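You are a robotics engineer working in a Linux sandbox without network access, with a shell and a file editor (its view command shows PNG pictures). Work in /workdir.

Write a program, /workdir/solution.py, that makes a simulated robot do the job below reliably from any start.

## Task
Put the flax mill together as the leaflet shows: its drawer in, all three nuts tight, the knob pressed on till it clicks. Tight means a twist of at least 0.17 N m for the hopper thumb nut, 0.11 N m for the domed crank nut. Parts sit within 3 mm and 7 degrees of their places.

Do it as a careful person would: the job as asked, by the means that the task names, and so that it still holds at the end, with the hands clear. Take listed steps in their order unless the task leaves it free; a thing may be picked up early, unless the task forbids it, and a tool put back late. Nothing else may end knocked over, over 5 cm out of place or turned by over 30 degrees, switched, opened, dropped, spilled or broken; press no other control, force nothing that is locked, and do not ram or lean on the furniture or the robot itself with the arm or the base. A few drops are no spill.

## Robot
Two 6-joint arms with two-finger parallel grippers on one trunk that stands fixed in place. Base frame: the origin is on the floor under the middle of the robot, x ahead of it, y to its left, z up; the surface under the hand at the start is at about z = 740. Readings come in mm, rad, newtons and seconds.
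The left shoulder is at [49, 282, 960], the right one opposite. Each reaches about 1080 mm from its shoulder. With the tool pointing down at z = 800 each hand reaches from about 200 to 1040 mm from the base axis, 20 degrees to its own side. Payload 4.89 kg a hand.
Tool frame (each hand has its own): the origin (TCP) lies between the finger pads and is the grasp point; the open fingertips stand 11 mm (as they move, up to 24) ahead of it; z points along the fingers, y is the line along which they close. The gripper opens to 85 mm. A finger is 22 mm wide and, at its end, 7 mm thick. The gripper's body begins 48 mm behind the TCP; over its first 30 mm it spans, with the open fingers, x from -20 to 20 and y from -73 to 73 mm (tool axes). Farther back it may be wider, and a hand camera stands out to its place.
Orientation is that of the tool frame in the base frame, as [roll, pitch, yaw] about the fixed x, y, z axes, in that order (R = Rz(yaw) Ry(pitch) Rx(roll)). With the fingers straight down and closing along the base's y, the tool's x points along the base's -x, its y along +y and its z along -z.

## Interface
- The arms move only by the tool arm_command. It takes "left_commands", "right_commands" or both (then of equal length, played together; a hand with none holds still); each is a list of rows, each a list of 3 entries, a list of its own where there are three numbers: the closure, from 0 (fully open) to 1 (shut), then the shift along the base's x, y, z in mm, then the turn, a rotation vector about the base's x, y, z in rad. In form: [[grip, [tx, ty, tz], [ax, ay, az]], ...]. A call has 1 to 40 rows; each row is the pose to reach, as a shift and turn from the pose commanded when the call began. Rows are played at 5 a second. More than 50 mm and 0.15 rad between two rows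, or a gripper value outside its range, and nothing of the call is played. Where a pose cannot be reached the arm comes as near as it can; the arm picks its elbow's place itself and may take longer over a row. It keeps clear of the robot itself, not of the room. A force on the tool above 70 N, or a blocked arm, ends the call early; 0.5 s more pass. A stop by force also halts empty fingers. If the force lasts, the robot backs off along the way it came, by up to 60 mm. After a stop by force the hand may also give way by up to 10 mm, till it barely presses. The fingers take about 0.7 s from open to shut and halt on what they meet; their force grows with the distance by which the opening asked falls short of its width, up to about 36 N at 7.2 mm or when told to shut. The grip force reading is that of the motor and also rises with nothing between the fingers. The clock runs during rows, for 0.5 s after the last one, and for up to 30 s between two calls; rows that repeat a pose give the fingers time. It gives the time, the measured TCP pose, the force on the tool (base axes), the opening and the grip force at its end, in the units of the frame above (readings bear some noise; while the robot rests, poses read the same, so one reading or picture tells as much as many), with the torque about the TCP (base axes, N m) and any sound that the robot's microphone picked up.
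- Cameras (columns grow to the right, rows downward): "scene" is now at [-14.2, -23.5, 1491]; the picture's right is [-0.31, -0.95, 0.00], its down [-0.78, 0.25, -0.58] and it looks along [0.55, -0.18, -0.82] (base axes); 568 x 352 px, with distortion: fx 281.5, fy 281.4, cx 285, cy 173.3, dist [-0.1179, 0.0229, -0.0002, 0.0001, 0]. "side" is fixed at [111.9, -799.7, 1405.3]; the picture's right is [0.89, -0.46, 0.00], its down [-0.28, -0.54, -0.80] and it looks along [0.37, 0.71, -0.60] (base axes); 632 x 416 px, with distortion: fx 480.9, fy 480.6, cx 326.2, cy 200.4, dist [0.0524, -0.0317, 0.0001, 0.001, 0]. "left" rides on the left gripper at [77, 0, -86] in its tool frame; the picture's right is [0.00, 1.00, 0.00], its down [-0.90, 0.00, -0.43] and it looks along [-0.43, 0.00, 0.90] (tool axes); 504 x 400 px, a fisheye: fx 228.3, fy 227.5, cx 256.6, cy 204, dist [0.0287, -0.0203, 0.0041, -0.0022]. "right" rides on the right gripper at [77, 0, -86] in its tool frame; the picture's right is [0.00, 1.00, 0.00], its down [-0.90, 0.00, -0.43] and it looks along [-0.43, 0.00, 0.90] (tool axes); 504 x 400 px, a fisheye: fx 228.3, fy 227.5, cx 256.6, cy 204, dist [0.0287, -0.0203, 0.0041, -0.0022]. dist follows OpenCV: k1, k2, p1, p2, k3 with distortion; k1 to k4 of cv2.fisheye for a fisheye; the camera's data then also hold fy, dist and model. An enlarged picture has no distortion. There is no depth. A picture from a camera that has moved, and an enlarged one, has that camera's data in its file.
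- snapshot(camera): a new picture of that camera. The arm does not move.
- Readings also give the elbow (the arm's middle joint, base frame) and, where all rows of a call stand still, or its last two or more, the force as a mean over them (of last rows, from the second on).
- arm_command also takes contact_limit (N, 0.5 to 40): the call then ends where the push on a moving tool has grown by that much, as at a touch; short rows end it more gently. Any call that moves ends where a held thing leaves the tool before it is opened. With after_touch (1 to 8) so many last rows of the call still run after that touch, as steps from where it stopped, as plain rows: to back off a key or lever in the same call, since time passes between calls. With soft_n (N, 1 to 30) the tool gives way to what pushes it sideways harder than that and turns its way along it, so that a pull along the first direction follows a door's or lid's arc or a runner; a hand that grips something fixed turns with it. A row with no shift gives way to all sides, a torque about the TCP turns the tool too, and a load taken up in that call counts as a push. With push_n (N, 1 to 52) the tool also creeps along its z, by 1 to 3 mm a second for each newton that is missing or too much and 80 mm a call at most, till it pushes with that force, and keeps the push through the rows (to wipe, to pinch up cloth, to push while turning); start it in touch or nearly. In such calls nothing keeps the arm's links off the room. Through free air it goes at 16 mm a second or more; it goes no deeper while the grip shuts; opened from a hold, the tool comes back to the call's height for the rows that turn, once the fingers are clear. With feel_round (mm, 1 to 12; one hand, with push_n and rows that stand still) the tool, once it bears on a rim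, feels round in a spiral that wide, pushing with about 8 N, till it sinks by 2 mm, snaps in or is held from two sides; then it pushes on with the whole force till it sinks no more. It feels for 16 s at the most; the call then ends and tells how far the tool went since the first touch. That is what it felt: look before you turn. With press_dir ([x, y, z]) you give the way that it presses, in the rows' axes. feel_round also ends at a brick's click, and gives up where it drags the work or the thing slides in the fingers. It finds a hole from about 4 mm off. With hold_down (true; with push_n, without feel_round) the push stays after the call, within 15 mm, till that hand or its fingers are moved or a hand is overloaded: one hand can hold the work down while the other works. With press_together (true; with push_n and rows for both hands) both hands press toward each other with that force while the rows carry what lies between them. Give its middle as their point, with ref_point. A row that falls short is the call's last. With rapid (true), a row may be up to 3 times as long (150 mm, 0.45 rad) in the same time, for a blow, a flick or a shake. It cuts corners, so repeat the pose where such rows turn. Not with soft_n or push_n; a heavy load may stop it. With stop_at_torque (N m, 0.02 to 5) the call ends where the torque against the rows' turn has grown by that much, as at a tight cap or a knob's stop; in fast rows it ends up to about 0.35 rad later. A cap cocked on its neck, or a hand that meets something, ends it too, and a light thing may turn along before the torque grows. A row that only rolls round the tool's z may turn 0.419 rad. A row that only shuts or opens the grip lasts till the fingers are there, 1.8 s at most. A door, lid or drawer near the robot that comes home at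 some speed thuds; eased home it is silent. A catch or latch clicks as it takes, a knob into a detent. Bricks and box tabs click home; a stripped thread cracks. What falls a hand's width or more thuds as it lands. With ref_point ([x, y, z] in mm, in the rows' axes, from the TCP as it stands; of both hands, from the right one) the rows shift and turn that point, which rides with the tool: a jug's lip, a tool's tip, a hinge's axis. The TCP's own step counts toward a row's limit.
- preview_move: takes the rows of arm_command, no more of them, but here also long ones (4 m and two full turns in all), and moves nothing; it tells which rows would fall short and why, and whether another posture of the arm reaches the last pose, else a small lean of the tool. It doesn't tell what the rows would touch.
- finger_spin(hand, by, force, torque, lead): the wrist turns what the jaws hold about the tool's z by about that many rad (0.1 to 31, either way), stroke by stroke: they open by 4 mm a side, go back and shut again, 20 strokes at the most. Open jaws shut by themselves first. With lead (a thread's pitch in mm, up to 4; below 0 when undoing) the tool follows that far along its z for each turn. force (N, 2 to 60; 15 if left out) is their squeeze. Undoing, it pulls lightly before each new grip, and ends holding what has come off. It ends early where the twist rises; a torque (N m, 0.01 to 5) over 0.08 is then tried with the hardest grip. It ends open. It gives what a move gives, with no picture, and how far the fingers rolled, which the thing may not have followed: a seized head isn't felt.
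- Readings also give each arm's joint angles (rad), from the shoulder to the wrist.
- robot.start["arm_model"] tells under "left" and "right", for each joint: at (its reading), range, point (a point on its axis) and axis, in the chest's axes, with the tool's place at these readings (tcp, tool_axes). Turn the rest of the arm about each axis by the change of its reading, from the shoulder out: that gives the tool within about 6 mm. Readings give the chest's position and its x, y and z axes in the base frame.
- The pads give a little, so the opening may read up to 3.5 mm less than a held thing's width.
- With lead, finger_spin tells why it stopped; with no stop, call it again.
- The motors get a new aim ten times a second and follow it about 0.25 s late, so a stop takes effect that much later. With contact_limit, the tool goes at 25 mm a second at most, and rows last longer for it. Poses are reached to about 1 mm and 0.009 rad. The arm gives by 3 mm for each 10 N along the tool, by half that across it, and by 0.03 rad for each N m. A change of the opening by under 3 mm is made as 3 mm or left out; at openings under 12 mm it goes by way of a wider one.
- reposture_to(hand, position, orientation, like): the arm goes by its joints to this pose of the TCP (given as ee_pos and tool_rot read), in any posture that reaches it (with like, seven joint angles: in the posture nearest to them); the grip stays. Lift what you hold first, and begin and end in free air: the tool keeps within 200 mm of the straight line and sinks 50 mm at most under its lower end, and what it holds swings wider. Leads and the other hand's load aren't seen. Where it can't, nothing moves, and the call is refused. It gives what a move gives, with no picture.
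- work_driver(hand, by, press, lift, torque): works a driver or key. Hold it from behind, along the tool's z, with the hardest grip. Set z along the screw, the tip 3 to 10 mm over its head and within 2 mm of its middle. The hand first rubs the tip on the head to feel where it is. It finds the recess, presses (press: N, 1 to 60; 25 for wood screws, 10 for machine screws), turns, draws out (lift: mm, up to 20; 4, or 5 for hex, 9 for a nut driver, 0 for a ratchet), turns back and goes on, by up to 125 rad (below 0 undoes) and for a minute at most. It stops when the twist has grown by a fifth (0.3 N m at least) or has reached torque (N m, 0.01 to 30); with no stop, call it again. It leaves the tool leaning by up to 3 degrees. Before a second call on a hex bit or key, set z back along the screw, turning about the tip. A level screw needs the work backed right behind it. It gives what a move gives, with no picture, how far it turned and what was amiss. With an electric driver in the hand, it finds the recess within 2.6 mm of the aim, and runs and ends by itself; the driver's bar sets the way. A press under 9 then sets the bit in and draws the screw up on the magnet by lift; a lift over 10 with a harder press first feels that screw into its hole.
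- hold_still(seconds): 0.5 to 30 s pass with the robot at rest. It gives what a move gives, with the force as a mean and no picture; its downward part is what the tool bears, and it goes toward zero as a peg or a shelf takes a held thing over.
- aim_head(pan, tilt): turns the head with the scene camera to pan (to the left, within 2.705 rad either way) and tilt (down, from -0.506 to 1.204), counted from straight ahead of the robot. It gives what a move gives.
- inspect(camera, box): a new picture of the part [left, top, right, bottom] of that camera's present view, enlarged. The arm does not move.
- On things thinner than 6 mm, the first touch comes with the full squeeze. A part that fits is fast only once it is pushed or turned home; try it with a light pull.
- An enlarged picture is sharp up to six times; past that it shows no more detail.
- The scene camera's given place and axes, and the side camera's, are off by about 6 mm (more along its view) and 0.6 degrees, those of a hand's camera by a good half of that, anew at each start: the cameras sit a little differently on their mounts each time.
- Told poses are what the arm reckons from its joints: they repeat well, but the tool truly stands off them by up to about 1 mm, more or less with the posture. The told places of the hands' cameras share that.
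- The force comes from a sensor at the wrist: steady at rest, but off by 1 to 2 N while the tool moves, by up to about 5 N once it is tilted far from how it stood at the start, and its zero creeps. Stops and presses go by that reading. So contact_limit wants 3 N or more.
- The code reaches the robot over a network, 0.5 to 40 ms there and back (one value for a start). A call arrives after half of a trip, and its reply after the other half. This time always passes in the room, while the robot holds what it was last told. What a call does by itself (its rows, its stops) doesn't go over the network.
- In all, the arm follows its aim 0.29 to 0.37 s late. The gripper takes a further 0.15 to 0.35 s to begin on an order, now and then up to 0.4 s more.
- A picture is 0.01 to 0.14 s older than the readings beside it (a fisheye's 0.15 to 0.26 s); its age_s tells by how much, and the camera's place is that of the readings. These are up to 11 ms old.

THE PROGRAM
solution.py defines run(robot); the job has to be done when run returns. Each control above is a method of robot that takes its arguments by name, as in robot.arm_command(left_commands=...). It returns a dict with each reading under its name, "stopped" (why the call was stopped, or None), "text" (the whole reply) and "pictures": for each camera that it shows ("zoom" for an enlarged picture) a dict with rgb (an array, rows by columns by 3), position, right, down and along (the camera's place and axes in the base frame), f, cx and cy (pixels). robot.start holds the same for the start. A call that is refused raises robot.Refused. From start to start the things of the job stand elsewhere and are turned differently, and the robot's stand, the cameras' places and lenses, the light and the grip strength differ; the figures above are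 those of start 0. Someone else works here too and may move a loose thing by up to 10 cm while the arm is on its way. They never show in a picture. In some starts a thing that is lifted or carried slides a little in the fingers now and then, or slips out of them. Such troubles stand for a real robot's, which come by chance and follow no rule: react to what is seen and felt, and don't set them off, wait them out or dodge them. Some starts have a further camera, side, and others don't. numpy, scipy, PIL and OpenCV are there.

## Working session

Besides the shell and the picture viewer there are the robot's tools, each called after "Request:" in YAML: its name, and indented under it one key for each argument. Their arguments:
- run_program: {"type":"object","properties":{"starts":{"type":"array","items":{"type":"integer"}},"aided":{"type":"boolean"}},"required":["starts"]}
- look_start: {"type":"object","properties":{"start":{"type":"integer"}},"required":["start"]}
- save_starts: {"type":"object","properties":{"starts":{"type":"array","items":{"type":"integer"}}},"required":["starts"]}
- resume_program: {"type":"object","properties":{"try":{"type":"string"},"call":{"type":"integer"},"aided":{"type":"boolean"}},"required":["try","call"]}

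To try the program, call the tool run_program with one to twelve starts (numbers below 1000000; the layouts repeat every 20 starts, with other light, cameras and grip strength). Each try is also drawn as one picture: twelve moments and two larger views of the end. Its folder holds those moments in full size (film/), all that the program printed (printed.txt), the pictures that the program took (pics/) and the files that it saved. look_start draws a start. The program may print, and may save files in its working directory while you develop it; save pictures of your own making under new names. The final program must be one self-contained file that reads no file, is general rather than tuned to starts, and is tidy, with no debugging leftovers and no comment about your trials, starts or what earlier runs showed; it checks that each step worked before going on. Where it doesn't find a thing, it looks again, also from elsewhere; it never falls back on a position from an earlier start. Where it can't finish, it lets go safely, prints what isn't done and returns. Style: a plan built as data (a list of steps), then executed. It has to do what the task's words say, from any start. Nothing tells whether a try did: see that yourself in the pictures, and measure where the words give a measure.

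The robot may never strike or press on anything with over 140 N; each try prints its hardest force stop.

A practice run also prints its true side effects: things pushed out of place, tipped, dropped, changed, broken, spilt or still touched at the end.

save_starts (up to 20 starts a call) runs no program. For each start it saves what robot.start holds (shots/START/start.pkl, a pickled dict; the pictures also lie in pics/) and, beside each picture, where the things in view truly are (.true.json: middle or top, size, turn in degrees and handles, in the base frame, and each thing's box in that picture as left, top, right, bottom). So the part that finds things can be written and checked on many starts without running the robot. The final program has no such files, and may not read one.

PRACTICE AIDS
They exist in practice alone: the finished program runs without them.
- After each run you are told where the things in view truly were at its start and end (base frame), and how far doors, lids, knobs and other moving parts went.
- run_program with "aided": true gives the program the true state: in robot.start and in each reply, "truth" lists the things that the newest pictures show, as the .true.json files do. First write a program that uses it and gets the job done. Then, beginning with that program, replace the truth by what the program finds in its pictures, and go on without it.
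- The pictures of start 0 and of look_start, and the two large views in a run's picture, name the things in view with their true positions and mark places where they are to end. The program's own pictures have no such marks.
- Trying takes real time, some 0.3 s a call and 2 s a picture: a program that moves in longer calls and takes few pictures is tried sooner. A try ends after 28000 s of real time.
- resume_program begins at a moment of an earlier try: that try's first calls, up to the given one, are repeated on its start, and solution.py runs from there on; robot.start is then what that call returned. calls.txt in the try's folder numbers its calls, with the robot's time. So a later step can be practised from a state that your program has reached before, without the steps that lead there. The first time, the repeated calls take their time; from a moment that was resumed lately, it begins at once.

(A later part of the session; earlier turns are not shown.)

```bash
cd /workdir; cat src/a_geometry.py src/b_parts.py
```

```text
"""Puts the flax mill together as its leaflet shows.

Every part has a model made of simple solids. The models are matched to the edges in the hand
cameras' pictures, and they also tell what a hand would touch. Lengths are in mm, angles in rad.
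"""
from contextlib import suppress
from copy import copy
from dataclasses import dataclass
from functools import lru_cache, partial
from itertools import islice, product, takewhile

import cv2
import numpy as np
from numpy import pi
from numpy.linalg import inv, norm
from scipy.optimize import linear_sum_assignment
from scipy.spatial.transform import Rotation

TABLE = 740.0


# ---------------------------------------------------------------- poses

def pose(xyz=(0, 0, 0), yaw=0.0, rot=None):
    """A 4 x 4 pose from a place and either a turn about z or a rotation matrix."""
    out = np.eye(4)
    c, s = np.cos(yaw), np.sin(yaw)
    out[:3, :3] = [[c, -s, 0], [s, c, 0], [0, 0, 1]] if rot is None else rot
    out[:3, 3] = xyz
    return out


def shift(x=0.0, y=0.0, z=0.0):
    return pose([x, y, z])


def turn(x=0.0, y=0.0, z=0.0):
    return pose(rot=Rotation.from_rotvec([x, y, z]).as_matrix())


def apply(frame, points):
    return np.asarray(points, float) @ frame[:3, :3].T + frame[:3, 3]


def carried(frame, rows):
    """Rows of a point and some directions, moved by a pose."""
    rows = rows @ frame[:3, :3].T
    rows[:, 0] += frame[:3, 3]
    return rows


def unit(v):
    return v / (norm(v, axis=-1, keepdims=True) + 1e-12)


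def wrap(angle, period=2 * pi):
    return (angle + period / 2) % period - period / 2


def yaw_of(frame):
    return np.arctan2(-frame[0, 1], frame[1, 1])


def tilt_of(frame):
    return np.arccos(np.clip(frame[2, 2], -1, 1))


def turn_about(frame, angle, point=(0, 0, 0)):
    """A pose turned about the upright through one of its own points."""
    centre = shift(*apply(frame, point))
    return centre @ turn(z=angle) @ inv(centre) @ frame


def apart(a, b):
    """How far two poses lie from each other, seen from above."""
    return norm(a[:2, 3] - b[:2, 3])


DOWN = turn(y=pi)


# ---------------------------------------------------------------- solids

class Solid:
    """A piece of a shape. A hollow one is cut out of the pieces before it in its group.
    Trust is how well its edges mark its place in a picture: rounded ones do so poorly."""

    def __init__(self, colour, frame, hollow, trust):
        self.colour, self.frame, self.back = colour, frame, inv(frame)
        self.hollow, self.trust, self.group = hollow, trust, 0

    def placed(self, frame, group):
        other = copy(self)
        other.frame, other.back, other.group = frame @ self.frame, inv(frame @ self.frame), group
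        return other

    def outline(self, eye):
        return np.zeros((0, 2, 3))


class Lathe(Solid):
    """A solid of revolution, given by its (radius, height) corners from the bottom up.

    A corner with a third entry is smooth: it shows only where it is the outline."""

    def __init__(self, colour, corners, frame=np.eye(4), hollow=False, trust=1.0):
        super().__init__(colour, frame, hollow, trust)
        self.r, self.z = np.array([c[:2] for c in corners], float).T
        self.sharp = [len(c) == 2 for c in corners]

    def gap(self, points):
        x, y, z = np.moveaxis(apply(self.back, points), -1, 0)
        ends = np.maximum(self.z[0] - z, z - self.z[-1])
        return np.maximum(np.hypot(x, y) - np.interp(z, self.z, self.r), ends)

    def edges(self):
        """Rows of point, tangent and the normals of the two faces there, and which are sharp."""
        dr, dz = np.diff(np.r_[0, self.r, 0]), np.diff(np.r_[self.z[0], self.z, self.z[-1]])
        rows, sharp = [], []
        for k, (r, z) in enumerate(zip(self.r, self.z)):
            a = np.linspace(0, 2 * pi, 4 * int(3.5 + r * 0.6), endpoint=False) + 0.03
            c, s, one = np.cos(a), np.sin(a), np.ones(len(a))
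            faces = [np.c_[dz[j] * c, dz[j] * s, -dr[j] * one] for j in (k, k + 1)]
            rows.append(np.stack([np.c_[r * c, r * s, z * one], np.c_[-s, c, 0 * one]] + faces, 1))
            sharp += [self.sharp[k]] * len(a)
        return np.vstack(rows), np.array(sharp)

    def outline(self, eye):
        """Rows of point and tangent where the sides turn away from an eye."""
        e = apply(self.back, eye)
        away, bearing = max(np.hypot(e[0], e[1]), 1e-6), np.arctan2(e[1], e[0])
        rows = [super().outline(eye)]
        for r0, z0, dr, dz in zip(self.r, self.z, np.diff(self.r), np.diff(self.z)):
            c = (dz * r0 - dr * (z0 - e[2])) / (max(dz, 1e-6) * away)
            if abs(c) < 1 and dz > 1.5 and not self.hollow:
                n = int(np.hypot(dr, dz) * away / norm(e) / 1.5) + 1
                t = (np.arange(n)[:, None] + 0.5) / n
                for a in (bearing + np.arccos(c), bearing - np.arccos(c)):
                    side = np.array([dr * np.cos(a), dr * np.sin(a), dz])
                    foot = np.array([r0 * np.cos(a), r0 * np.sin(a), z0])
                    rows.append(np.stack([foot + t * side, 0 * t + unit(side)], 1))
        return np.vstack(rows)


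class Block(Solid):
    """A box, given by its spans along x, y and z."""

    def __init__(self, colour, x, y, z, frame=np.eye(4), hollow=False, trust=1.0):
        super().__init__(colour, frame, hollow, trust)
        self.low, self.high = np.array([x, y, z], float).T

    def gap(self, points):
        p = apply(self.back, points)
        out = np.maximum(self.low - p, p - self.high)
        return np.maximum(np.maximum(out[..., 0], out[..., 1]), out[..., 2])

    def edges(self):
        rows, size, axis = [], self.high - self.low, np.eye(3)
        for k, a, b in product(range(3), (0, 1), (0, 1)):
            n = int(np.sqrt(size[k] * 5)) + 1
            t = np.outer((np.arange(n) + 1) / (n + 1), axis[k]) + a * axis[k - 1] + b * axis[k - 2]
            directions = axis[k], axis[k - 1] * (a - 0.5), axis[k - 2] * (b - 0.5)
            rows.append(np.stack([self.low + t * size] + [0 * t + d for d in directions], 1))
        rows = np.vstack(rows)
        return rows, np.ones(len(rows), bool)


class Shape:
    """Solids added to, or hollowed out of, each other. It looks the same after a turn by period."""

    def __init__(self, *solids, period=0.0):
        self.solids, self.period = solids, period
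        edges = [s.edges() for s in solids]
        rows = np.vstack([carried(s.frame, e[0]) for s, e in zip(solids, edges)])
        sharp = np.concatenate([e[1] for e in edges])
        owner = np.repeat(np.arange(len(solids)), [len(e[1]) for e in edges])
        u = unit(np.cross(rows[:, 1], [0.31, 0.47, 0.83]))
        a = np.arange(16)[:, None, None] * pi / 8
        filled = self.contains(rows[:, 0] + 0.15 * (np.cos(a) * u + np.sin(a) * np.cross(rows[:, 1], u))).sum(0)
        real = (filled > 0) & (filled < 16) & (~sharp | (abs(filled - 8) > 1))
        self.rows, self.sharp, self.owner = rows[real], sharp[real], owner[real]
        self.trust = np.array([s.trust for s in solids])
        self.points = self.rows[:, 0]
        self.low, self.high = self.points.min(0), self.points.max(0)
        self.middle = (self.low + self.high) / 2
        self.radius = norm((self.points - self.middle)[:, :2], axis=1).max()

    def contains(self, points):
        inside = {s.group: False for s in self.solids}
        for s in self.solids:
            within = s.gap(points) <= 0
            inside[s.group] = inside[s.group] & ~within if s.hollow else inside[s.group] | within
        return np.any(list(inside.values()), axis=0)

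    def near(self, points, margin):
        """Which points lie within a margin of the box round the shape."""
        return np.all((points > self.low - margin) & (points < self.high + margin), axis=-1)

    def gap(self, points, enough):
        """How near the points come to the shape, its hollows filled; at most enough."""
        points = points[self.near(points, enough)]
        return min(s.gap(points).min(initial=enough) for s in self.solids if not s.hollow)

    def edges(self, eye):
        """Rows of point and tangent of what would be an edge to an eye, and each row's solid."""
        facing = np.einsum('nk,nfk->nf', eye - self.points, self.rows[:, 2:]) > 0
        shown = (self.sharp | (facing[:, 0] != facing[:, 1])) & (self.trust[self.owner] > 0)
        outlines = [carried(s.frame, s.outline(eye)) for s in self.solids]
        owner = np.repeat(np.arange(len(outlines)), [len(o) for o in outlines])
        return np.vstack([self.rows[shown, :2]] + outlines), np.r_[self.owner[shown], owner]


def joined(bodies, period=2 * pi):
    """One shape out of (shape, pose) pairs."""
    return Shape(*[s.placed(frame, k) for k, (shape, frame) in enumerate(bodies) for s in shape.solids], period=period)


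RAY = np.r_[0.9, 1.6, 2.5:12:1.5, 12:40:2.5, 40:260:4]


def visible(points, eye, bodies):
    """Which of the points an eye sees past the (shape, pose) pairs."""
    seen = np.ones(len(points), bool)
    for shape, frame in bodies:
        back = inv(frame)
        local = apply(back, points[seen])
        probes = local[:, None] + RAY[:, None] * unit(apply(back, eye) - local)[:, None]
        hit = shape.near(probes, 1.0)
        if hit.any():
            hit[hit] = shape.contains(probes[hit])
            seen[seen] = ~hit.any(1)
    return seen


def clearance(movers, bodies, enough=15.0):
    """The least gap between two lists of (shape, pose) pairs; at most enough."""
    least = enough
    for (a, frame_a), (b, frame_b) in product(movers, bodies):
        size = (norm(a.high - a.low) + norm(b.high - b.low)) / 2
        if norm(apply(frame_a, a.middle) - apply(frame_b, b.middle)) < size + least:
            least = b.gap(apply(inv(frame_b) @ frame_a, a.points), least)
            least = a.gap(apply(inv(frame_a) @ frame_b, b.points), least)
    return least


# ---------------------------------------------------------------- the things on the table

def bore(colour, radius, chamfer, top, bottom=0.5):
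    return Lathe(colour, [(radius, bottom - 1, 0), (radius, bottom + 0.02), (radius, top - chamfer),
                          (radius + chamfer, top), (radius + chamfer, top + 1, 0)], hollow=True)


def stud(x):
    return Lathe('steel', [(2.9, 79, 0), (2.9, 98, 0), (2, 99)], shift(x))


STUDS = (-66, 66)
CRANK_ARM = 72.0
BODY = (Block('wood', (-82, 82), (-52, 52), (0, 77.5), trust=0.1),
        Block('wood', (-79.5, 79.5), (-49.5, 49.5), (70, 80), trust=0),
        Lathe('wood', [(22.6, 68, 0), (22.6, 78.9, 0), (23.7, 80), (23.7, 81, 0)], hollow=True),
        Block('wood', (-6.05, 6.05), (-28.3, 28.3), (68, 80), hollow=True),
        *[Lathe('wood', [(3.33, 60, 0), (3.33, 68)], shift(x, y), True) for x, y in product((-9.45, 9.45), repeat=2)],
        Lathe('steel', [(4, 67, 0), (4, 75.6, 0), (2.63, 77)]),
        *map(stud, STUDS))

SHAPES = {
    'leaflet': Shape(
        Block('paper', (0, 2), (-210, 210), (0, 305), turn(y=0.514)),
        Block('paper', (-2, 0), (-210, 210), (0, 269), shift(193) @ turn(y=-0.16)), period=2 * pi),
    'body': Shape(*BODY, period=pi),
    'drawer': Shape(
        Block('wood', (-28, 28), (0, 92), (0.3, 36)),
        Block('wood', (-23.9, 23.9), (4.4, 87), (4, 36), hollow=True),
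        Block('brown', (-33.7, 33.7), (-9, 0), (0.3, 42.5), trust=0.2),
        Lathe('brass', [(4.5, 8, 0), (4.5, 18, 0), (8.8, 18.01), (8.8, 25.6), (6, 28, 0)],
              shift(z=21) @ turn(x=pi / 2)), period=2 * pi),
    'hopper': Shape(
        Lathe('green', [(29, 0.3, 0), (29, 51, 0), (28, 52, 0)]),
        Block('green', (-78, 78), (-12.8, 12.8), (0.3, 5.1)),
        Lathe('green', [(26.5, -1, 0), (26.5, 52), (26.5, 53, 0)], hollow=True),
        Block('green', (-2, 2), (-27, 27), (44, 50.8)),
        Lathe('green', [(11.5, 40, 0), (11.5, 51.3), (10.8, 52, 0)]),
        bore('green', 7.4, 0.8, 52, 40),
        *[Lathe('green', [(3.75, -1, 0), (3.75, 5.1)], shift(x), True) for x in STUDS], period=pi),
    'cover': Shape(Lathe('wood', [(29, 0.5, 0), (29, 7.8), (27.8, 9)]), bore('wood', 11.6, 1.25, 9)),
    'crank': Shape(
        Lathe('green', [(11.5, 0.3, 0), (11.5, 8.5, 0)]),
        Lathe('green', [(9.7, 0.3, 0), (9.7, 8.5, 0)], shift(CRANK_ARM)),
        Block('green', (0, CRANK_ARM), (-7.3, 0), (0.3, 8.5), turn(z=0.02)),
        Block('green', (0, CRANK_ARM), (0, 7.3), (0.3, 8.5), turn(z=-0.02)),
        Block('green', (-3.83, 3.83), (-3.83, 3.83), (0, 8.5), hollow=True),
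        Lathe('steel', [(3.45, 7.5, 0), (3.45, 24, 0), (2.4, 25)], shift(CRANK_ARM)), period=2 * pi),
    'ring': Shape(
        Lathe('steel', [(21.9, 0.5, 0), (21.9, 21, 0), (20.9, 22)]),
        *[Block('steel', (-4.5, 4.5), (20, 27.3), (0.5, 11.2), turn(z=yaw)) for yaw in (0, pi)],
        Lathe('steel', [(15, -1, 0), (15, 0.52), (18.3, 22), (18.3, 23, 0)], hollow=True), period=pi),
    'spindle': Shape(
        Lathe('steel', [(13.9, 0.3, 0), (13.9, 2, 0), (7.75, 22, 0), (5, 22.01, 0), (5, 84)]),
        Block('steel', (-3.3, 3.3), (-3.3, 3.3), (81, 93)),
        Lathe('steel', [(3, 92, 0), (3, 103, 0), (2.05, 104)]), period=pi / 2),
    'knob': Shape(Lathe('brown', [(9.9, 1.7, 0), (9.9, 3.8, 0), (7.7, 7.9, 0), (10.5, 13, 0), (13.8, 17.2, 0),
                                  (13.8, 26, 0), (11.1, 30.7, 0), (5.5, 32.6, 0)])),
    'collar': Shape(Lathe('steel', [(12.9, 0.5, 0), (12.9, 10, 0), (12.7, 11)]), bore('steel', 5.42, 0.84, 11)),
    'thumb nut': Shape(
        Lathe('brass', [(7, 0.5, 0), (7, 5, 0), (11, 5.01, 0), (11, 13, 0), (10.65, 14)]),
        bore('brass', 3.3, 0.8, 14)),
    'bush': Shape(
        Lathe('brass', [(6.75, 0.5, 0), (6.75, 9.6, 0), (10.9, 9.61, 0), (10.9, 20.24), (10.14, 21)]),
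        bore('brass', 5.32, 0.8, 21)),
    'domed nut': Shape(Lathe('brass', [(8, 0.3, 0), (8, 1.8, 0), (11.6, 2.1, 0), (11.6, 12.6, 0), (8, 16.5, 0),
                                       (3, 18, 0)])),
}
SLOT = Shape(Block('wood', (-29.2, 29.2), (-52.3, -52), (12, 50)))
LANE = Shape(Block('', (-36, 36), (-177, -53), (10, 60)),
             Block('', (-52, 52), (-148, -60), (20, 60)),
             Block('', (-72, 72), (-156, -60), (58, 140)))
BRASS = ('thumb nut', 'bush', 'domed nut')


def fingertip(opening):
    """How far the fingertips stand ahead of the TCP."""
    return np.sqrt(57.15 ** 2 - (opening / 2 - 5.5) ** 2) - 32.75


@lru_cache(None)
def fingers(opening):
    """The fingers in the tool frame, at an opening in whole mm."""
    y, z = opening / 2, fingertip(opening)
    spans = [((-11, 11), (y, y + 7.5), (z - 14, z)),
             ((-12, 12), (y, y + 15), (z - 38, z - 14)),
             ((-19, 19), (y + 2, y + 33), (z - 62, z - 36)),
             ((-20, 20), (20, max(67, y + 33)), (-85, z - 62))]
    return Shape(*[Block('', *span, side) for span in spans for side in (turn(), turn(z=pi))])


WRIST = Shape(Block('', (-20, 20), (-45, 45), (-100, -48)),
              Block('', (-54, 66), (-38, 38), (-170, -100)),
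              Block('', (66, 101), (-22, 22), (-115, -80)),
              Lathe('', [(60, -330), (60, -170)]))
LENS = shift(77, 0, -86) @ turn(z=pi / 2) @ turn(x=-0.445)


@dataclass(frozen=True)
class Grip:
    """How a part is held from above: the fingertips' height on it, its width there, the ways in
    which the fingers may close (0 is along its y) and the point between them."""
    tips: float
    width: float
    yaws: tuple = tuple(np.arange(24) * pi / 12)
    at: tuple = (0, 0)

    def tools(self):
        return [pose([*self.at, self.tips + fingertip(self.width)], yaw) @ DOWN for yaw in self.yaws]


GRIPS = {
    'body': Grip(70, 32.3, (0, pi), (0, 35.9)),
    'drawer': Grip(10, 56, (-pi / 2, pi / 2), (0, 14)),
    'ring': Grip(13.5, 42.3),
    'spindle': Grip(85.5, 6.6, tuple(np.arange(4) * pi / 2)),
    'hopper': Grip(34, 56, (0, pi)),
    'thumb nut': Grip(4.5, 22.4),
    'bush': Grip(11.5, 22),
    'cover': Grip(1.8, 57.7),
    'collar': Grip(2, 26.2),
    'crank': Grip(1.5, 13.6, (0, pi), (26, 0)),
    'domed nut': Grip(3, 23.6),
    'knob': Grip(14, 27.6),
}

# Where a part can be held however it lies: a point, the width there and the lines to close along.
ALONG_X, ALONG_Y, ALONG_Z = [np.array([axis, -axis]) for axis in np.eye(3)]
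AROUND = np.array([turn(z=k * pi / 8)[:3, 1] for k in range(16)])
PINCHES = {
    'drawer': [((0, 40, 20), 56, ALONG_X), ((0, 16, 18), 56, ALONG_X),
               ((24, 45, 18), 36, ALONG_Z), ((-24, 45, 18), 36, ALONG_Z)],
    'ring': [((0, 0, 13), 43.8, AROUND)],
    'spindle': [((0, 0, 38), 10, AROUND), ((0, 0, 76), 10, AROUND)],
    'hopper': [((0, 0, 30), 58, AROUND)],
    'thumb nut': [((0, 0, 9.5), 22.4, AROUND)],
    'bush': [((0, 0, 15), 22, AROUND)],
    'cover': [((0, 0, 4.5), 58, AROUND)],
    'collar': [((0, 0, 5.5), 26.2, AROUND)],
    'crank': [((36, 0, 4.5), 13, ALONG_Y), ((CRANK_ARM, 0, 21), 6.9, ALONG_X)],
    'domed nut': [((0, 0, 8), 23.6, AROUND)],
    'knob': [((0, 0, 21.5), 27.6, AROUND)],
}

# The turns, about x and y, in which a fallen part may come to rest.
ON_SIDE, ON_HEAD = (0, pi / 2), (0, pi)
TUMBLES = {
    'drawer': [(0, 1.57), (0, -1.57), (-pi / 2, 0), (pi - 0.07, 0)],
    'spindle': [(0, 1.68)],
    'hopper': [(pi / 2, 0), ON_HEAD],
    'cover': [ON_HEAD],
    'collar': [ON_SIDE],
    'crank': [(pi / 2, 0), (-pi / 2, 0), (0, pi - 0.2)],
}


@lru_cache(None)
def postures(kind):
    """The ways in which a part may lie, upright first: the shape so laid, and the part's pose in it."""
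    shape = SHAPES[kind]
    ways = [(shape, np.eye(4))]
    for tumble in TUMBLES.get(kind, (ON_SIDE, ON_HEAD)):
        laid = turn(*tumble) @ shift(*-shape.middle)
        laid = shift(z=0.3 - apply(laid, shape.points)[:, 2].min()) @ laid
        ways.append((joined([(shape, laid)], shape.period if tumble == ON_HEAD else 2 * pi), laid))
    return ways


@dataclass(eq=False)
class Thing:
    """A part or the leaflet. Its frame is None while it is not found; a fallen one may lie any way up."""
    kind: str
    frame: np.ndarray = None
    fitted: bool = False
    fallen: bool = False

    @property
    def shape(self):
        return SHAPES[self.kind]

    @property
    def middle(self):
        return apply(self.frame, self.shape.middle)

    @property
    def top(self):
        return apply(self.frame, self.shape.points)[:, 2].max()

    @property
    def upright(self):
        return tilt_of(self.frame) < 0.1

    @property
    def postures(self):
        return postures(self.kind) if self.fallen else [(self.shape, np.eye(4))]

    def settle(self):
        """Notes that the thing has come to rest on the table."""
        if self.upright:
            self.frame = pose(self.frame[:3, 3], yaw_of(self.frame))
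        foot = apply(self.frame, self.shape.points)[:, 2].min() - self.shape.low[2] * self.upright
        self.frame = shift(z=TABLE - foot) @ self.frame
```

```bash
cd /workdir; cat src/c_vision.py src/d_hand.py
```

```text
# ---------------------------------------------------------------- seeing

# A colour is a region of (log red/green, log green/blue), counted from the table's: a line
# between two ends, and how far from that line it may stray.
COLOURS = {
    'wood': ((0.15, 0.19), (0.26, 0.38), 0.05),
    'brass': ((0.15, 0.5), (0.3, 1.0), 0.1),
    'brown': ((0.2, 0.06), (0.42, 0.22), 0.05),
    'green': ((-0.12, 0.03), (-0.3, 0.11), 0.04),
    'steel': ((-0.02, -0.03), (0.03, 0.03), 0.05),
    'paper': ((0.0, 0.0), (0.07, 0.13), 0.06),
}
DIRECTIONS = 12


def chroma(colours):
    return -np.diff(colours, axis=-1)


def likeness(hues, colour):
    """From 0 to 1, how like a named colour the hues are."""
    a, b, stray = map(np.float32, COLOURS[colour])
    along = np.clip((hues - a) @ (b - a) / ((b - a) @ (b - a)), 0, 1)
    return np.exp(-0.5 * ((hues - a - along[..., None] * (b - a)) ** 2).sum(-1) / stray ** 2)


class Camera:
    """What is learnt of a hand's camera: how it truly sits on its mount, and its colour cast."""

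    def __init__(self):
        self.mount, self.cast = np.eye(4), np.zeros(2, np.float32)


class View:
    """Enlarged pictures that a hand's camera took from one place, with what stood in its way."""

    def __init__(self, camera, pictures, hiders):
        first = pictures[0]
        axes = Rotation.from_matrix(np.stack([first['right'], first['down'], first['along']], 1))
        self.camera, self.pictures, self.hiders = camera, pictures, hiders
        self.told = pose(first['position'], rot=axes.as_matrix())

    @property
    def frame(self):
        return self.told @ self.camera.mount

    @property
    def eye(self):
        return self.frame[:3, 3]

    def grain(self, point):
        """The size of a pixel at a point."""
        return max(apply(inv(self.frame), point)[2], 1.0) / np.median([p['f'] for p in self.pictures])

    def colours(self, points, step):
        """The log colours at a 2-D array of points about step apart, and which are in the pictures."""
        local = apply(inv(self.frame), points).astype(np.float32)
        rays = local[..., :2] / np.maximum(local[..., 2:], 1.0)
        total, weights = np.zeros(points.shape, np.float32), np.full(points.shape[:2], 1e-6, np.float32)
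        for picture in self.pictures:
            size = np.float32(picture['rgb'].shape[1::-1])
            pixels = rays * np.float32(picture['f']) + np.float32([picture['cx'], picture['cy']])
            weight = np.clip(np.minimum(pixels, size - 1 - pixels).min(-1), 0, None) ** 2
            if weight.any():
                blur = max(1.0, round(step * picture['f'] / max(np.median(local[..., 2]), 1.0)) / 2)
                logs = cv2.GaussianBlur(np.log(picture['rgb'].astype(np.float32) + 12), (0, 0), blur)
                seen = cv2.remap(logs, pixels, None, cv2.INTER_CUBIC, borderMode=cv2.BORDER_REPLICATE)
                total += seen * weight[..., None]
                weights += weight
        return total / weights[..., None], weights > 0.01

    def flattened(self, points, height):
        """Where points seem to lie on a level plane."""
        eye = self.eye
        return eye[:2] + (points[..., :2] - eye[:2]) * (eye[2] - height) / np.maximum(eye[2] - points[..., 2:], 20)

    def edges(self, shape, frame, others):
        """The points, tangents and solids of a shape's edges that nothing hides."""
        rows, owner = shape.edges(apply(inv(frame), self.eye))
        rows = carried(frame, rows)
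        seen = visible(rows[:, 0], self.eye, [(shape, frame), *others, *self.hiders])
        return rows[seen, 0], rows[seen, 1], owner[seen]


class Chart:
    """A view drawn on a level plane, as from straight above: rows run along x, columns along y."""

    def __init__(self, view, low, high, height, step):
        self.view, self.low, self.height, self.step = view, np.array(low, float), height, step
        x, y = np.meshgrid(*[np.arange(a, b + step, step) for a, b in zip(low, high)], indexing='ij')
        self.places = np.stack([x, y, 0 * x + height], -1)
        colours, covered = view.colours(self.places, step)
        self.known = cv2.erode(covered.astype(np.uint8), np.ones((7, 7))) > 0
        self.hues = chroma(colours) - view.camera.cast
        colours = cv2.GaussianBlur(colours, (0, 0), 0.7)
        dx, dy = cv2.Sobel(colours, -1, 0, 1) / 8, cv2.Sobel(colours, -1, 1, 0) / 8
        self.xx, self.xy, self.yy = [(a * b).sum(2) * self.known for a, b in ((dx, dx), (dx, dy), (dy, dy))]
        self.slope = np.sqrt(self.xx + self.yy)

    def cells(self, points):
        return np.round((self.view.flattened(points, self.height) - self.low) / self.step).astype(np.int32)

    def covered_by(self, bodies):
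        """The cells in which (shape, pose) pairs show."""
        mask = np.zeros(self.known.shape, np.uint8)
        for shape, frame in bodies:
            for k in set(shape.owner):
                corners = self.cells(apply(frame, shape.points[shape.owner == k]))[:, ::-1]
                cv2.fillConvexPoly(mask, cv2.convexHull(corners), 1)
        return cv2.dilate(mask, np.ones((5, 5))) > 0

    def evidence(self, colours):
        """For each colour and direction, how clearly each cell shows such an edge of that colour."""
        a = np.arange(DIRECTIONS, dtype=np.float32)[:, None, None] * np.float32(pi / DIRECTIONS)
        across = np.sqrt(abs(self.xx * np.cos(a) ** 2 + self.xy * np.sin(2 * a) + self.yy * np.sin(a) ** 2))
        sharp = np.maximum(across - np.roll(across, DIRECTIONS // 2, 0), 0)
        sharp /= cv2.dilate(self.slope, np.ones((5, 5))) + 0.025
        span = np.ones((2 * max(2, int(1.2 / self.step)) + 1,) * 2)
        return np.stack([sharp * (0.15 + 0.85 * cv2.dilate(likeness(self.hues, c), span)) for c in colours])


def scan(views, shape, frames, reach, step, others=(), taken=()):
    """The best score, from 0 to 1, and pose among the frames shifted level by up to reach.

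    The others may hide the shape; what the taken ones cover in a picture is no evidence."""
    n = int(np.ceil(reach / step))
    shifts = np.arange(-n, n + 1) * step
    colours = sorted({s.colour for s in shape.solids})
    colour_of = np.array([colours.index(s.colour) for s in shape.solids])
    totals = np.zeros((len(frames), len(shifts), len(shifts)), np.float32)
    counts = np.zeros_like(totals)
    height = apply(frames[0], shape.middle)[2]
    most = 0
    for view in views:
        edges = [view.edges(shape, frame, others) for frame in frames]
        points = np.vstack([e[0] for e in edges])
        if not len(points):
            continue
        corners = np.array([[-1, -1, 0], [1, 1, 0]])[:, None] * (n + 6) * step
        flat = view.flattened(points + corners, height)
        chart = Chart(view, flat[0].min(0), flat[1].max(0), height, step)
        usable = chart.known & ~chart.covered_by([*taken, *view.hiders] if taken else [])
        if not usable.any():
            continue
        evidence = chart.evidence(colours) * usable
        most = max(most, len(points) / len(frames))
        for total, count, (points, tangents, owner) in zip(totals, counts, edges):
            run = view.flattened(points + 0.1 * tangents, height) - view.flattened(points, height)
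            way = np.round(np.arctan2(run[:, 0], -run[:, 1]) * DIRECTIONS / pi).astype(int) % DIRECTIONS
            cells = chart.cells(points[:, None] + np.outer(shifts, [1, 1, 0]))
            rows, columns = cells[:, :, None, 0], cells[:, None, :, 1]
            total += evidence[colour_of[owner, None, None], way[:, None, None], rows, columns].sum(0)
            count += usable[rows, columns].sum(0)
    scores = totals / (np.maximum((counts + counts.mean(0)) / 2, 0.6 * most) + 0.1 * most + 3)
    k, i, j = np.unravel_index(scores.argmax(), scores.shape)
    return float(scores[k, i, j]), shift(shifts[i], shifts[j]) @ frames[k]


def nearest_edges(view, points, normals, reach, step):
    """How far along its normal each point lies from an edge in the picture, and how sure that is."""
    t = np.arange(-np.ceil(reach / step) - 1.5, np.ceil(reach / step) + 1.6, 0.5) * step
    colours, covered = view.colours(points[:, None] + t[:, None] * normals[:, None], step)
    slope, t = norm(colours[:, 2:] - colours[:, :-2], axis=2), t[2:-2]
    before, here, after = slope[:, :-2], slope[:, 1:-1], slope[:, 2:]
    merit = (here > before) * (here >= after) * here / (here + 0.04) * np.exp(-1.4 * (t / reach) ** 2)
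    best = np.arange(len(points)), merit.argmax(1)
    a, b, c = before[best], here[best], after[best]
    offset = t[best[1]] + step * np.clip(0.25 * (a - c) / np.minimum(a - 2 * b + c, -1e-9), -0.5, 0.5)
    return offset, (merit[best] > 0) * covered.all(1) * np.clip((b - 0.008) / (b + 0.04), 0, 1)


def nudge(amounts):
    return shift(*amounts[:3]) @ turn(*amounts[3:])


def refine(views, shape, frame, play, reaches, others=(), pivot=None, mount_play=np.zeros(6)):
    """The pose near a frame at which a shape's edges lie best on those in the pictures.

    The plays tell how far the shape, and the camera on its mount, may shift along and turn about
    their axes; the shape's are those of the pivot, if given. The camera is corrected in place."""
    pivot = frame if pivot is None else pivot
    offside = inv(pivot) @ frame
    stiffness = np.diag(1 / (np.r_[play, mount_play] + 1e-6) ** 2)
    moved = np.zeros(12)
    for reach in reaches:
        rows = []
        for view in views:
            points, tangents, owner = view.edges(shape, frame, others)
            if len(points):
                grain = view.grain(points.mean(0))
                normals = unit(np.cross(tangents, points - view.eye))
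                offset, sure = nearest_edges(view, points, normals, max(reach, 2 * grain), grain)
                effects = []
                for origin, sign in ((pivot, 1), (view.frame, -1)):
                    n = sign * normals @ origin[:3, :3]
                    effects += [n, np.cross(apply(inv(origin), points), n)]
                spread = np.full(len(points), max(0.35 * reach, 0.8 * grain))
                rows.append(np.column_stack(effects + [offset, sure * shape.trust[owner], spread]))
        if not rows:
            break
        effect, (offset, sure, spread) = np.vstack(rows)[:, :12], np.vstack(rows)[:, 12:].T
        change = np.zeros(12)
        for _ in range(6):
            weighted = effect.T * sure / (1 + ((offset - effect @ change) / spread) ** 2) ** 2 / (3 * spread) ** 2
            change = np.linalg.solve(weighted @ effect + stiffness, weighted @ offset - stiffness @ moved)
        moved += change
        pivot = pivot @ nudge(change[:6])
        frame = pivot @ offside
        if np.any(mount_play):
            views[0].camera.mount = views[0].camera.mount @ nudge(change[6:])
    return frame


def match(views, shape, frame, reach, swing, others=(), taken=(), finest=None, pivot=None):
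    """The score and pose of a shape within a level reach of a frame, and a swing about its middle or a pivot."""
    grain = finest or max(0.25, 1.2 * min(v.grain(frame[:3, 3]) for v in views))
    step = max(grain, shape.radius / 35, reach / 45)
    swing = min(swing, shape.period / 2)
    while True:
        angle = min(1.6 * step / shape.radius, 0.15)
        n = int(swing / angle + 0.5)
        frames = [turn_about(frame, a * angle, pivot or shape.middle) for a in range(-n, n + 1)]
        score, frame = scan(views, shape, frames, reach, step, others, taken)
        if step <= grain and reach <= 4 * step:
            return score, frame
        reach, swing, step = 1.5 * step, min(swing, 1.2 * angle), max(step / 2.5, grain)


def best_of(found):
    """The best of some (score, pose) pairs."""
    return max(found, key=lambda pair: pair[0], default=(0, None))


def calibrate(views, shape, frame):
    """Corrects the mount of the views' camera on a shape that stands on the table; gives its pose."""
    camera, terms, seeming = views[0].camera, [], []
    low = min(views, key=lambda v: v.eye[2])
    rise = max(range(-12, 13, 4), key=lambda z: match([low], shape, shift(z=z) @ frame, 18, 0.05, finest=1.0)[0])
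    camera.mount = camera.mount @ shift(*-rise * low.frame[2, :3])
    for view in views:
        seeming.append(match([view], shape, frame, 18, 0.05, finest=1.0)[1])
        top = apply(frame, [0, 0, shape.high[2]]) - view.eye
        axes, level = view.frame[:3, :3], np.c_[np.eye(2), -top[:2] / top[2]]
        terms.append(np.c_[20 * np.eye(2), -4 * level @ axes, -0.008 * level @ np.cross(axes.T, top).T])
    terms, offsets = np.vstack(terms), np.concatenate([(f - frame)[:2, 3] for f in seeming])
    answer = np.linalg.solve(terms.T @ terms + np.eye(8), terms.T @ offsets)
    camera.mount = camera.mount @ nudge(np.r_[4 * answer[2:5], 0.008 * answer[5:]])
    frame = pose(frame[:3, 3] + np.r_[20 * answer[:2], 0], rot=seeming[0][:3, :3])
    return refine(views, shape, frame, (5, 5, 0, 0, 0, 0.05), (2.5, 2, 1.5, 1.5, 1, 1, 0.8, 0.6, 0.5, 0.4),
                  mount_play=(4, 4, 5, 0.01, 0.01, 0.01))


class Survey:
    """Views of the table from high up: where it is bare, and where a thing may lie."""

    LOW, HIGH, STEP = np.array([120.0, -720.0]), np.array([1000.0, 720.0]), 3.0

    def __init__(self, views):
        self.views = views
        self.charts = [Chart(v, self.LOW, self.HIGH, TABLE, self.STEP) for v in views]
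        for chart in self.charts:
            chart.known &= ~chart.covered_by(chart.view.hiders)
        plain = np.any([c.known & (likeness(c.hues, 'steel') > 0.8) & (c.slope < 0.03) for c in self.charts], axis=0)
        plain = cv2.morphologyEx(plain.astype(np.uint8), cv2.MORPH_OPEN, np.ones((5, 5)))
        _, labels, sizes, _ = cv2.connectedComponentsWithStats(plain, connectivity=4)
        self.bare = labels == 1 + np.argmax(np.r_[sizes[1:, cv2.CC_STAT_AREA], 0])
        top = np.zeros(plain.shape, np.uint8)
        if self.bare.any():
            cv2.fillConvexPoly(top, cv2.convexHull(cv2.findNonZero(self.bare.astype(np.uint8))), 1)
        self.inland = cv2.distanceTransform(np.pad(top, 1), cv2.DIST_L2, 5)[1:-1, 1:-1] * self.STEP

    def from_edge(self, points):
        """How far inside the table's edge points lie."""
        cells = np.round((points[..., :2] - self.LOW) / self.STEP).astype(int)
        cells = np.clip(cells, 0, np.array(self.inland.shape) - 1)
        return self.inland[cells[..., 0], cells[..., 1]]

    def spots(self, shape, taken, most):
        """The likeliest places of a shape's middle, going by its colour alone."""
        colour, found = shape.solids[0].colour, []
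        for chart in self.charts:
            cue = likeness(chart.hues, colour) * (chart.known & (self.inland > 6) & ~chart.covered_by(taken))
            if colour == 'steel':
                cue *= np.clip(chart.slope / 0.05 - 0.5, 0, 1)
            cue = cv2.GaussianBlur(cue.astype(np.float32), (0, 0), 0.55 * shape.radius / self.STEP)
            eye = chart.view.eye
            for i, j in np.argwhere((cue == cv2.dilate(cue, np.ones((5, 5)))) & (cue > 0.06)):
                found.append((cue[i, j], eye + (chart.places[i, j] - eye) * (1 - shape.middle[2] / (eye[2] - TABLE))))
        spots = []
        for _, place in sorted(found, key=lambda f: -f[0]):
            if all(norm(place - other) > 8 + 0.3 * shape.radius for other in spots):
                spots.append(place)
        return spots[:most]

    def nearest(self, place):
        """The views that look down on a place steeply enough, or else the steepest."""
        slant = [norm((v.eye - place)[:2]) / (v.eye - place)[2] for v in self.views]
        return [v for v, s in zip(self.views, slant) if s <= max(0.65, min(slant))]

    def test(self, thing, place, taken):
        """The score and pose of a thing with its middle near a place."""
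        found = []
        for shape, laid in thing.postures:
            reach, swing = 8 + 0.4 * max(shape.radius, shape.high[2] / 2), pi * (shape.radius > 40 or thing.fallen)
            frame = shift(*place[:2] - shape.middle[:2], TABLE)
            score, frame = match(self.nearest(place), shape, frame, reach, swing, taken=taken)
            found.append((score, frame @ laid))
        return best_of(found)


# ---------------------------------------------------------------- a hand

class Trouble(Exception):
    """Something went wrong that another attempt may mend."""


def rotation_between(start, end):
    return Rotation.from_matrix(end[:3, :3] @ start[:3, :3].T).as_rotvec()


def between(start, end, share):
    rot = turn(*share * rotation_between(start, end)) @ start
    return pose(start[:3, 3] + share * (end - start)[:3, 3], rot=rot[:3, :3])


def closure_for(opening):
    return 1 - np.clip(opening, 0, 85) / 85


def gripper(tool, opening):
    """The (shape, pose) pairs of the fingers and the wrist."""
    return [(fingers(round(opening)), tool), (WRIST, tool)]


def lowest(bodies):
    return min(apply(frame, shape.points)[:, 2].min() for shape, frame in bodies)


def wrist_point(tool):
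    return apply(tool, [0, 0, -242])


class Hand:
    """One arm. Its tool is the pose that it reads, its aim the pose that it was last told.

    Its load's pose is kept in the tool's frame as the hold, and in the camera's as pictured."""

    ROW_SHIFT, ROW_TURN, ROW_ROLL, ROWS = 48.0, 0.145, 0.41, 40
    WRIST_RANGE, WRIST_OFFSET = 2.95, 134.0
    NEAREST, NEAREST_TO_OTHER, REACH = 268.0, 340.0, 860.0

    def __init__(self, robot, side):
        self.robot, self.side, self.sign = robot, side, 1 if side == 'left' else -1
        self.base = np.array(robot.start['arm_model'][side]['point'][0][:2], float)
        self.lens = robot.start['pictures'][side]
        self.camera = Camera()
        self.load, self.hold, self.load_width, self.closure = None, None, 0.0, 0.0
        self.pictured, self.pictured_score, self.heard = None, 0.0, ''
        self.read(robot.start)
        self.aim = self.tool

    def read(self, reply):
        def reading(name):
            return np.array(reply[f'{self.side}_{name}'], float)

        self.tool = pose(reading('ee_pos'), rot=Rotation.from_euler('xyz', reading('tool_rot')).as_matrix())
        self.opening, self.force, self.torque = float(reading('opening')), reading('ft_force'), reading('torque')
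        self.stopped = reply['stopped']
        self.heard += str(reply.get('heard') or '')

    def strain(self, place):
        """How awkward it is to have the wrist over a place; over REACH if too far, or too near a shoulder."""
        own, other = norm(place[:2] - self.base), norm(place[:2] - self.base * [1, -1])
        return max(own, self.REACH + 6 * max(self.NEAREST - own, self.NEAREST_TO_OTHER - other))

    def heading(self, tool):
        """The bearing of the plane in which the arm stands for a pose."""
        x, y = wrist_point(tool)[:2] - self.base
        return np.arctan2(y, x) + self.sign * np.arcsin(min(self.WRIST_OFFSET / np.hypot(x, y), 1))

    def wrist(self, tool):
        """How far the last joint stands from the middle of its range, anticlockwise from above."""
        x, y, _ = np.cross(turn(z=self.heading(tool))[:3, 1], tool[:3, 2]) @ tool[:3, :3]
        return np.arctan2(y, x)

    def can_turn_to(self, tool):
        return abs(self.wrist(tool)) < self.WRIST_RANGE

    def can_work_at(self, tool):
        return self.can_turn_to(tool) and self.strain(wrist_point(tool)) <= self.REACH

    def bodies(self, tool):
        """The (shape, pose) pairs of the hand at a pose, and of its load."""
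        return gripper(tool, self.opening) + ([(self.load.shape, tool @ self.hold)] if self.load else [])

    def lifted(self, tool, height):
        """A pose raised, if need be, till all of the hand and its load is over a height."""
        return shift(z=max(0, height - lowest(self.bodies(tool)))) @ tool

    def way(self, start, end):
        """Poses a row apart along a straight line, the wrist turning within its range."""
        swing = self.wrist(end) - self.wrist(start) + wrap(self.heading(end) - self.heading(start))
        swing += wrap(yaw_of(end) - yaw_of(start) - swing)
        unswung = turn_about(end, -swing)
        angle = abs(swing) + norm(rotation_between(start, unswung))
        n = int(max(norm((end - start)[:3, 3]) / self.ROW_SHIFT, angle / self.ROW_TURN)) + 1
        return [turn_about(between(start, unswung, share), share * swing) for share in np.arange(1, n + 1) / n]

    def commands(self, rows):
        """Rows as the robot takes them, their turns running on past a half turn without a jump."""
        commands, last = [], np.zeros(3)
        for closure, tool in rows:
            short = rotation_between(self.aim, tool)
            last = min(short, short - 2 * pi * unit(short), key=lambda v: norm(v - last))
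            commands.append([float(closure), (tool - self.aim)[:3, 3].tolist(), last.tolist()])
        return {f'{self.side}_commands': commands}

    def reaches(self, *poses):
        """Whether the arm could go through the poses; it does not move."""
        ways = [self.way(start, end) for start, end in zip([self.aim, *poses], poses)]
        rows = [(self.closure, tool) for way in ways for tool in way[::-4][::-1]]
        return 'short' not in self.robot.preview_move(**self.commands(rows))['text']

    def play(self, rows, **options):
        """Plays (closure, pose) rows until they end or are stopped; tells whether they were stopped."""
        for k in range(0, len(rows), self.ROWS):
            batch = rows[k:k + self.ROWS]
            self.read(self.robot.arm_command(**self.commands(batch), **options))
            self.closure, goal = batch[-1]
            if self.stopped or 'push_n' in options:
                self.aim = self.tool
                break
            in_touch = norm(self.force) > 5
            astray = norm((goal - self.tool)[:3, 3]) > 4 + 0.3 * norm(self.force)
            self.aim = between(goal, self.tool, 1 if astray else 0 if in_touch else 0.3)
        if self.load:
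            self.load.frame = self.tool @ self.hold
        return bool(self.stopped)

    def is_at(self, tool):
        return norm((tool - self.tool)[:3, 3]) < 4 and norm(rotation_between(self.tool, tool)) < 0.05

    def move(self, *poses, opening=None, rest=0, **options):
        """Goes through the poses; tells whether a limit among the options stopped the hand."""
        path = []
        for start, end in zip([self.aim, *poses], poses):
            path += path[-1:] * 2 + self.way(start, end)
        closure = self.closure if opening is None else closure_for(opening)
        stopped = self.play([(closure, tool) for tool in path + path[-1:] * rest], **options)
        if not (options or stopped or self.is_at(poses[-1])):
            stopped = self.play([(closure, tool) for tool in self.way(self.aim, poses[-1])])
        if self.load and self.opening < self.load_width - 3:
            lost, self.load = self.load, None
            lost.frame, lost.fitted, lost.fallen = None, False, True
            raise Trouble(f'the {lost.kind} has left the fingers')
        if not options and (stopped or not self.is_at(poses[-1])):
            raise Trouble(f'the {self.side} hand did not get there: {self.stopped or "out of reach"}')
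        return stopped

    def rise(self, height, **options):
        return self.move(shift(z=height) @ self.aim, **options)

    def open(self, opening):
        self.load = None
        self.play([(closure_for(opening), self.aim)])

    def pictures(self, boxes, with_load=True):
        shots = [self.robot.inspect(camera=self.side, box=[int(b) for b in box])['pictures']['zoom'] for box in boxes]
        hiders = self.bodies(self.tool)
        return View(self.camera, shots, hiders[:1] + hiders[2:] * with_load)

    def look(self, centre, radius, with_load=True):
        """An enlarged view of what lies within a radius of a point."""
        x, y, z = apply(inv(self.tool @ LENS @ self.camera.mount), centre)
        f, size = self.lens['f'], np.array(self.lens['rgb'].shape[1::-1])
        half = np.clip(f * np.arctan(radius / norm([x, y, z])), 42, 150)
        pixel = f * np.arctan2(np.hypot(x, y), z) * unit(np.array([x, y])) + [self.lens['cx'], self.lens['cy']]
        pixel = np.clip(pixel, half, size - half)
        return self.pictures([np.r_[pixel - half, pixel + half]], with_load)
```

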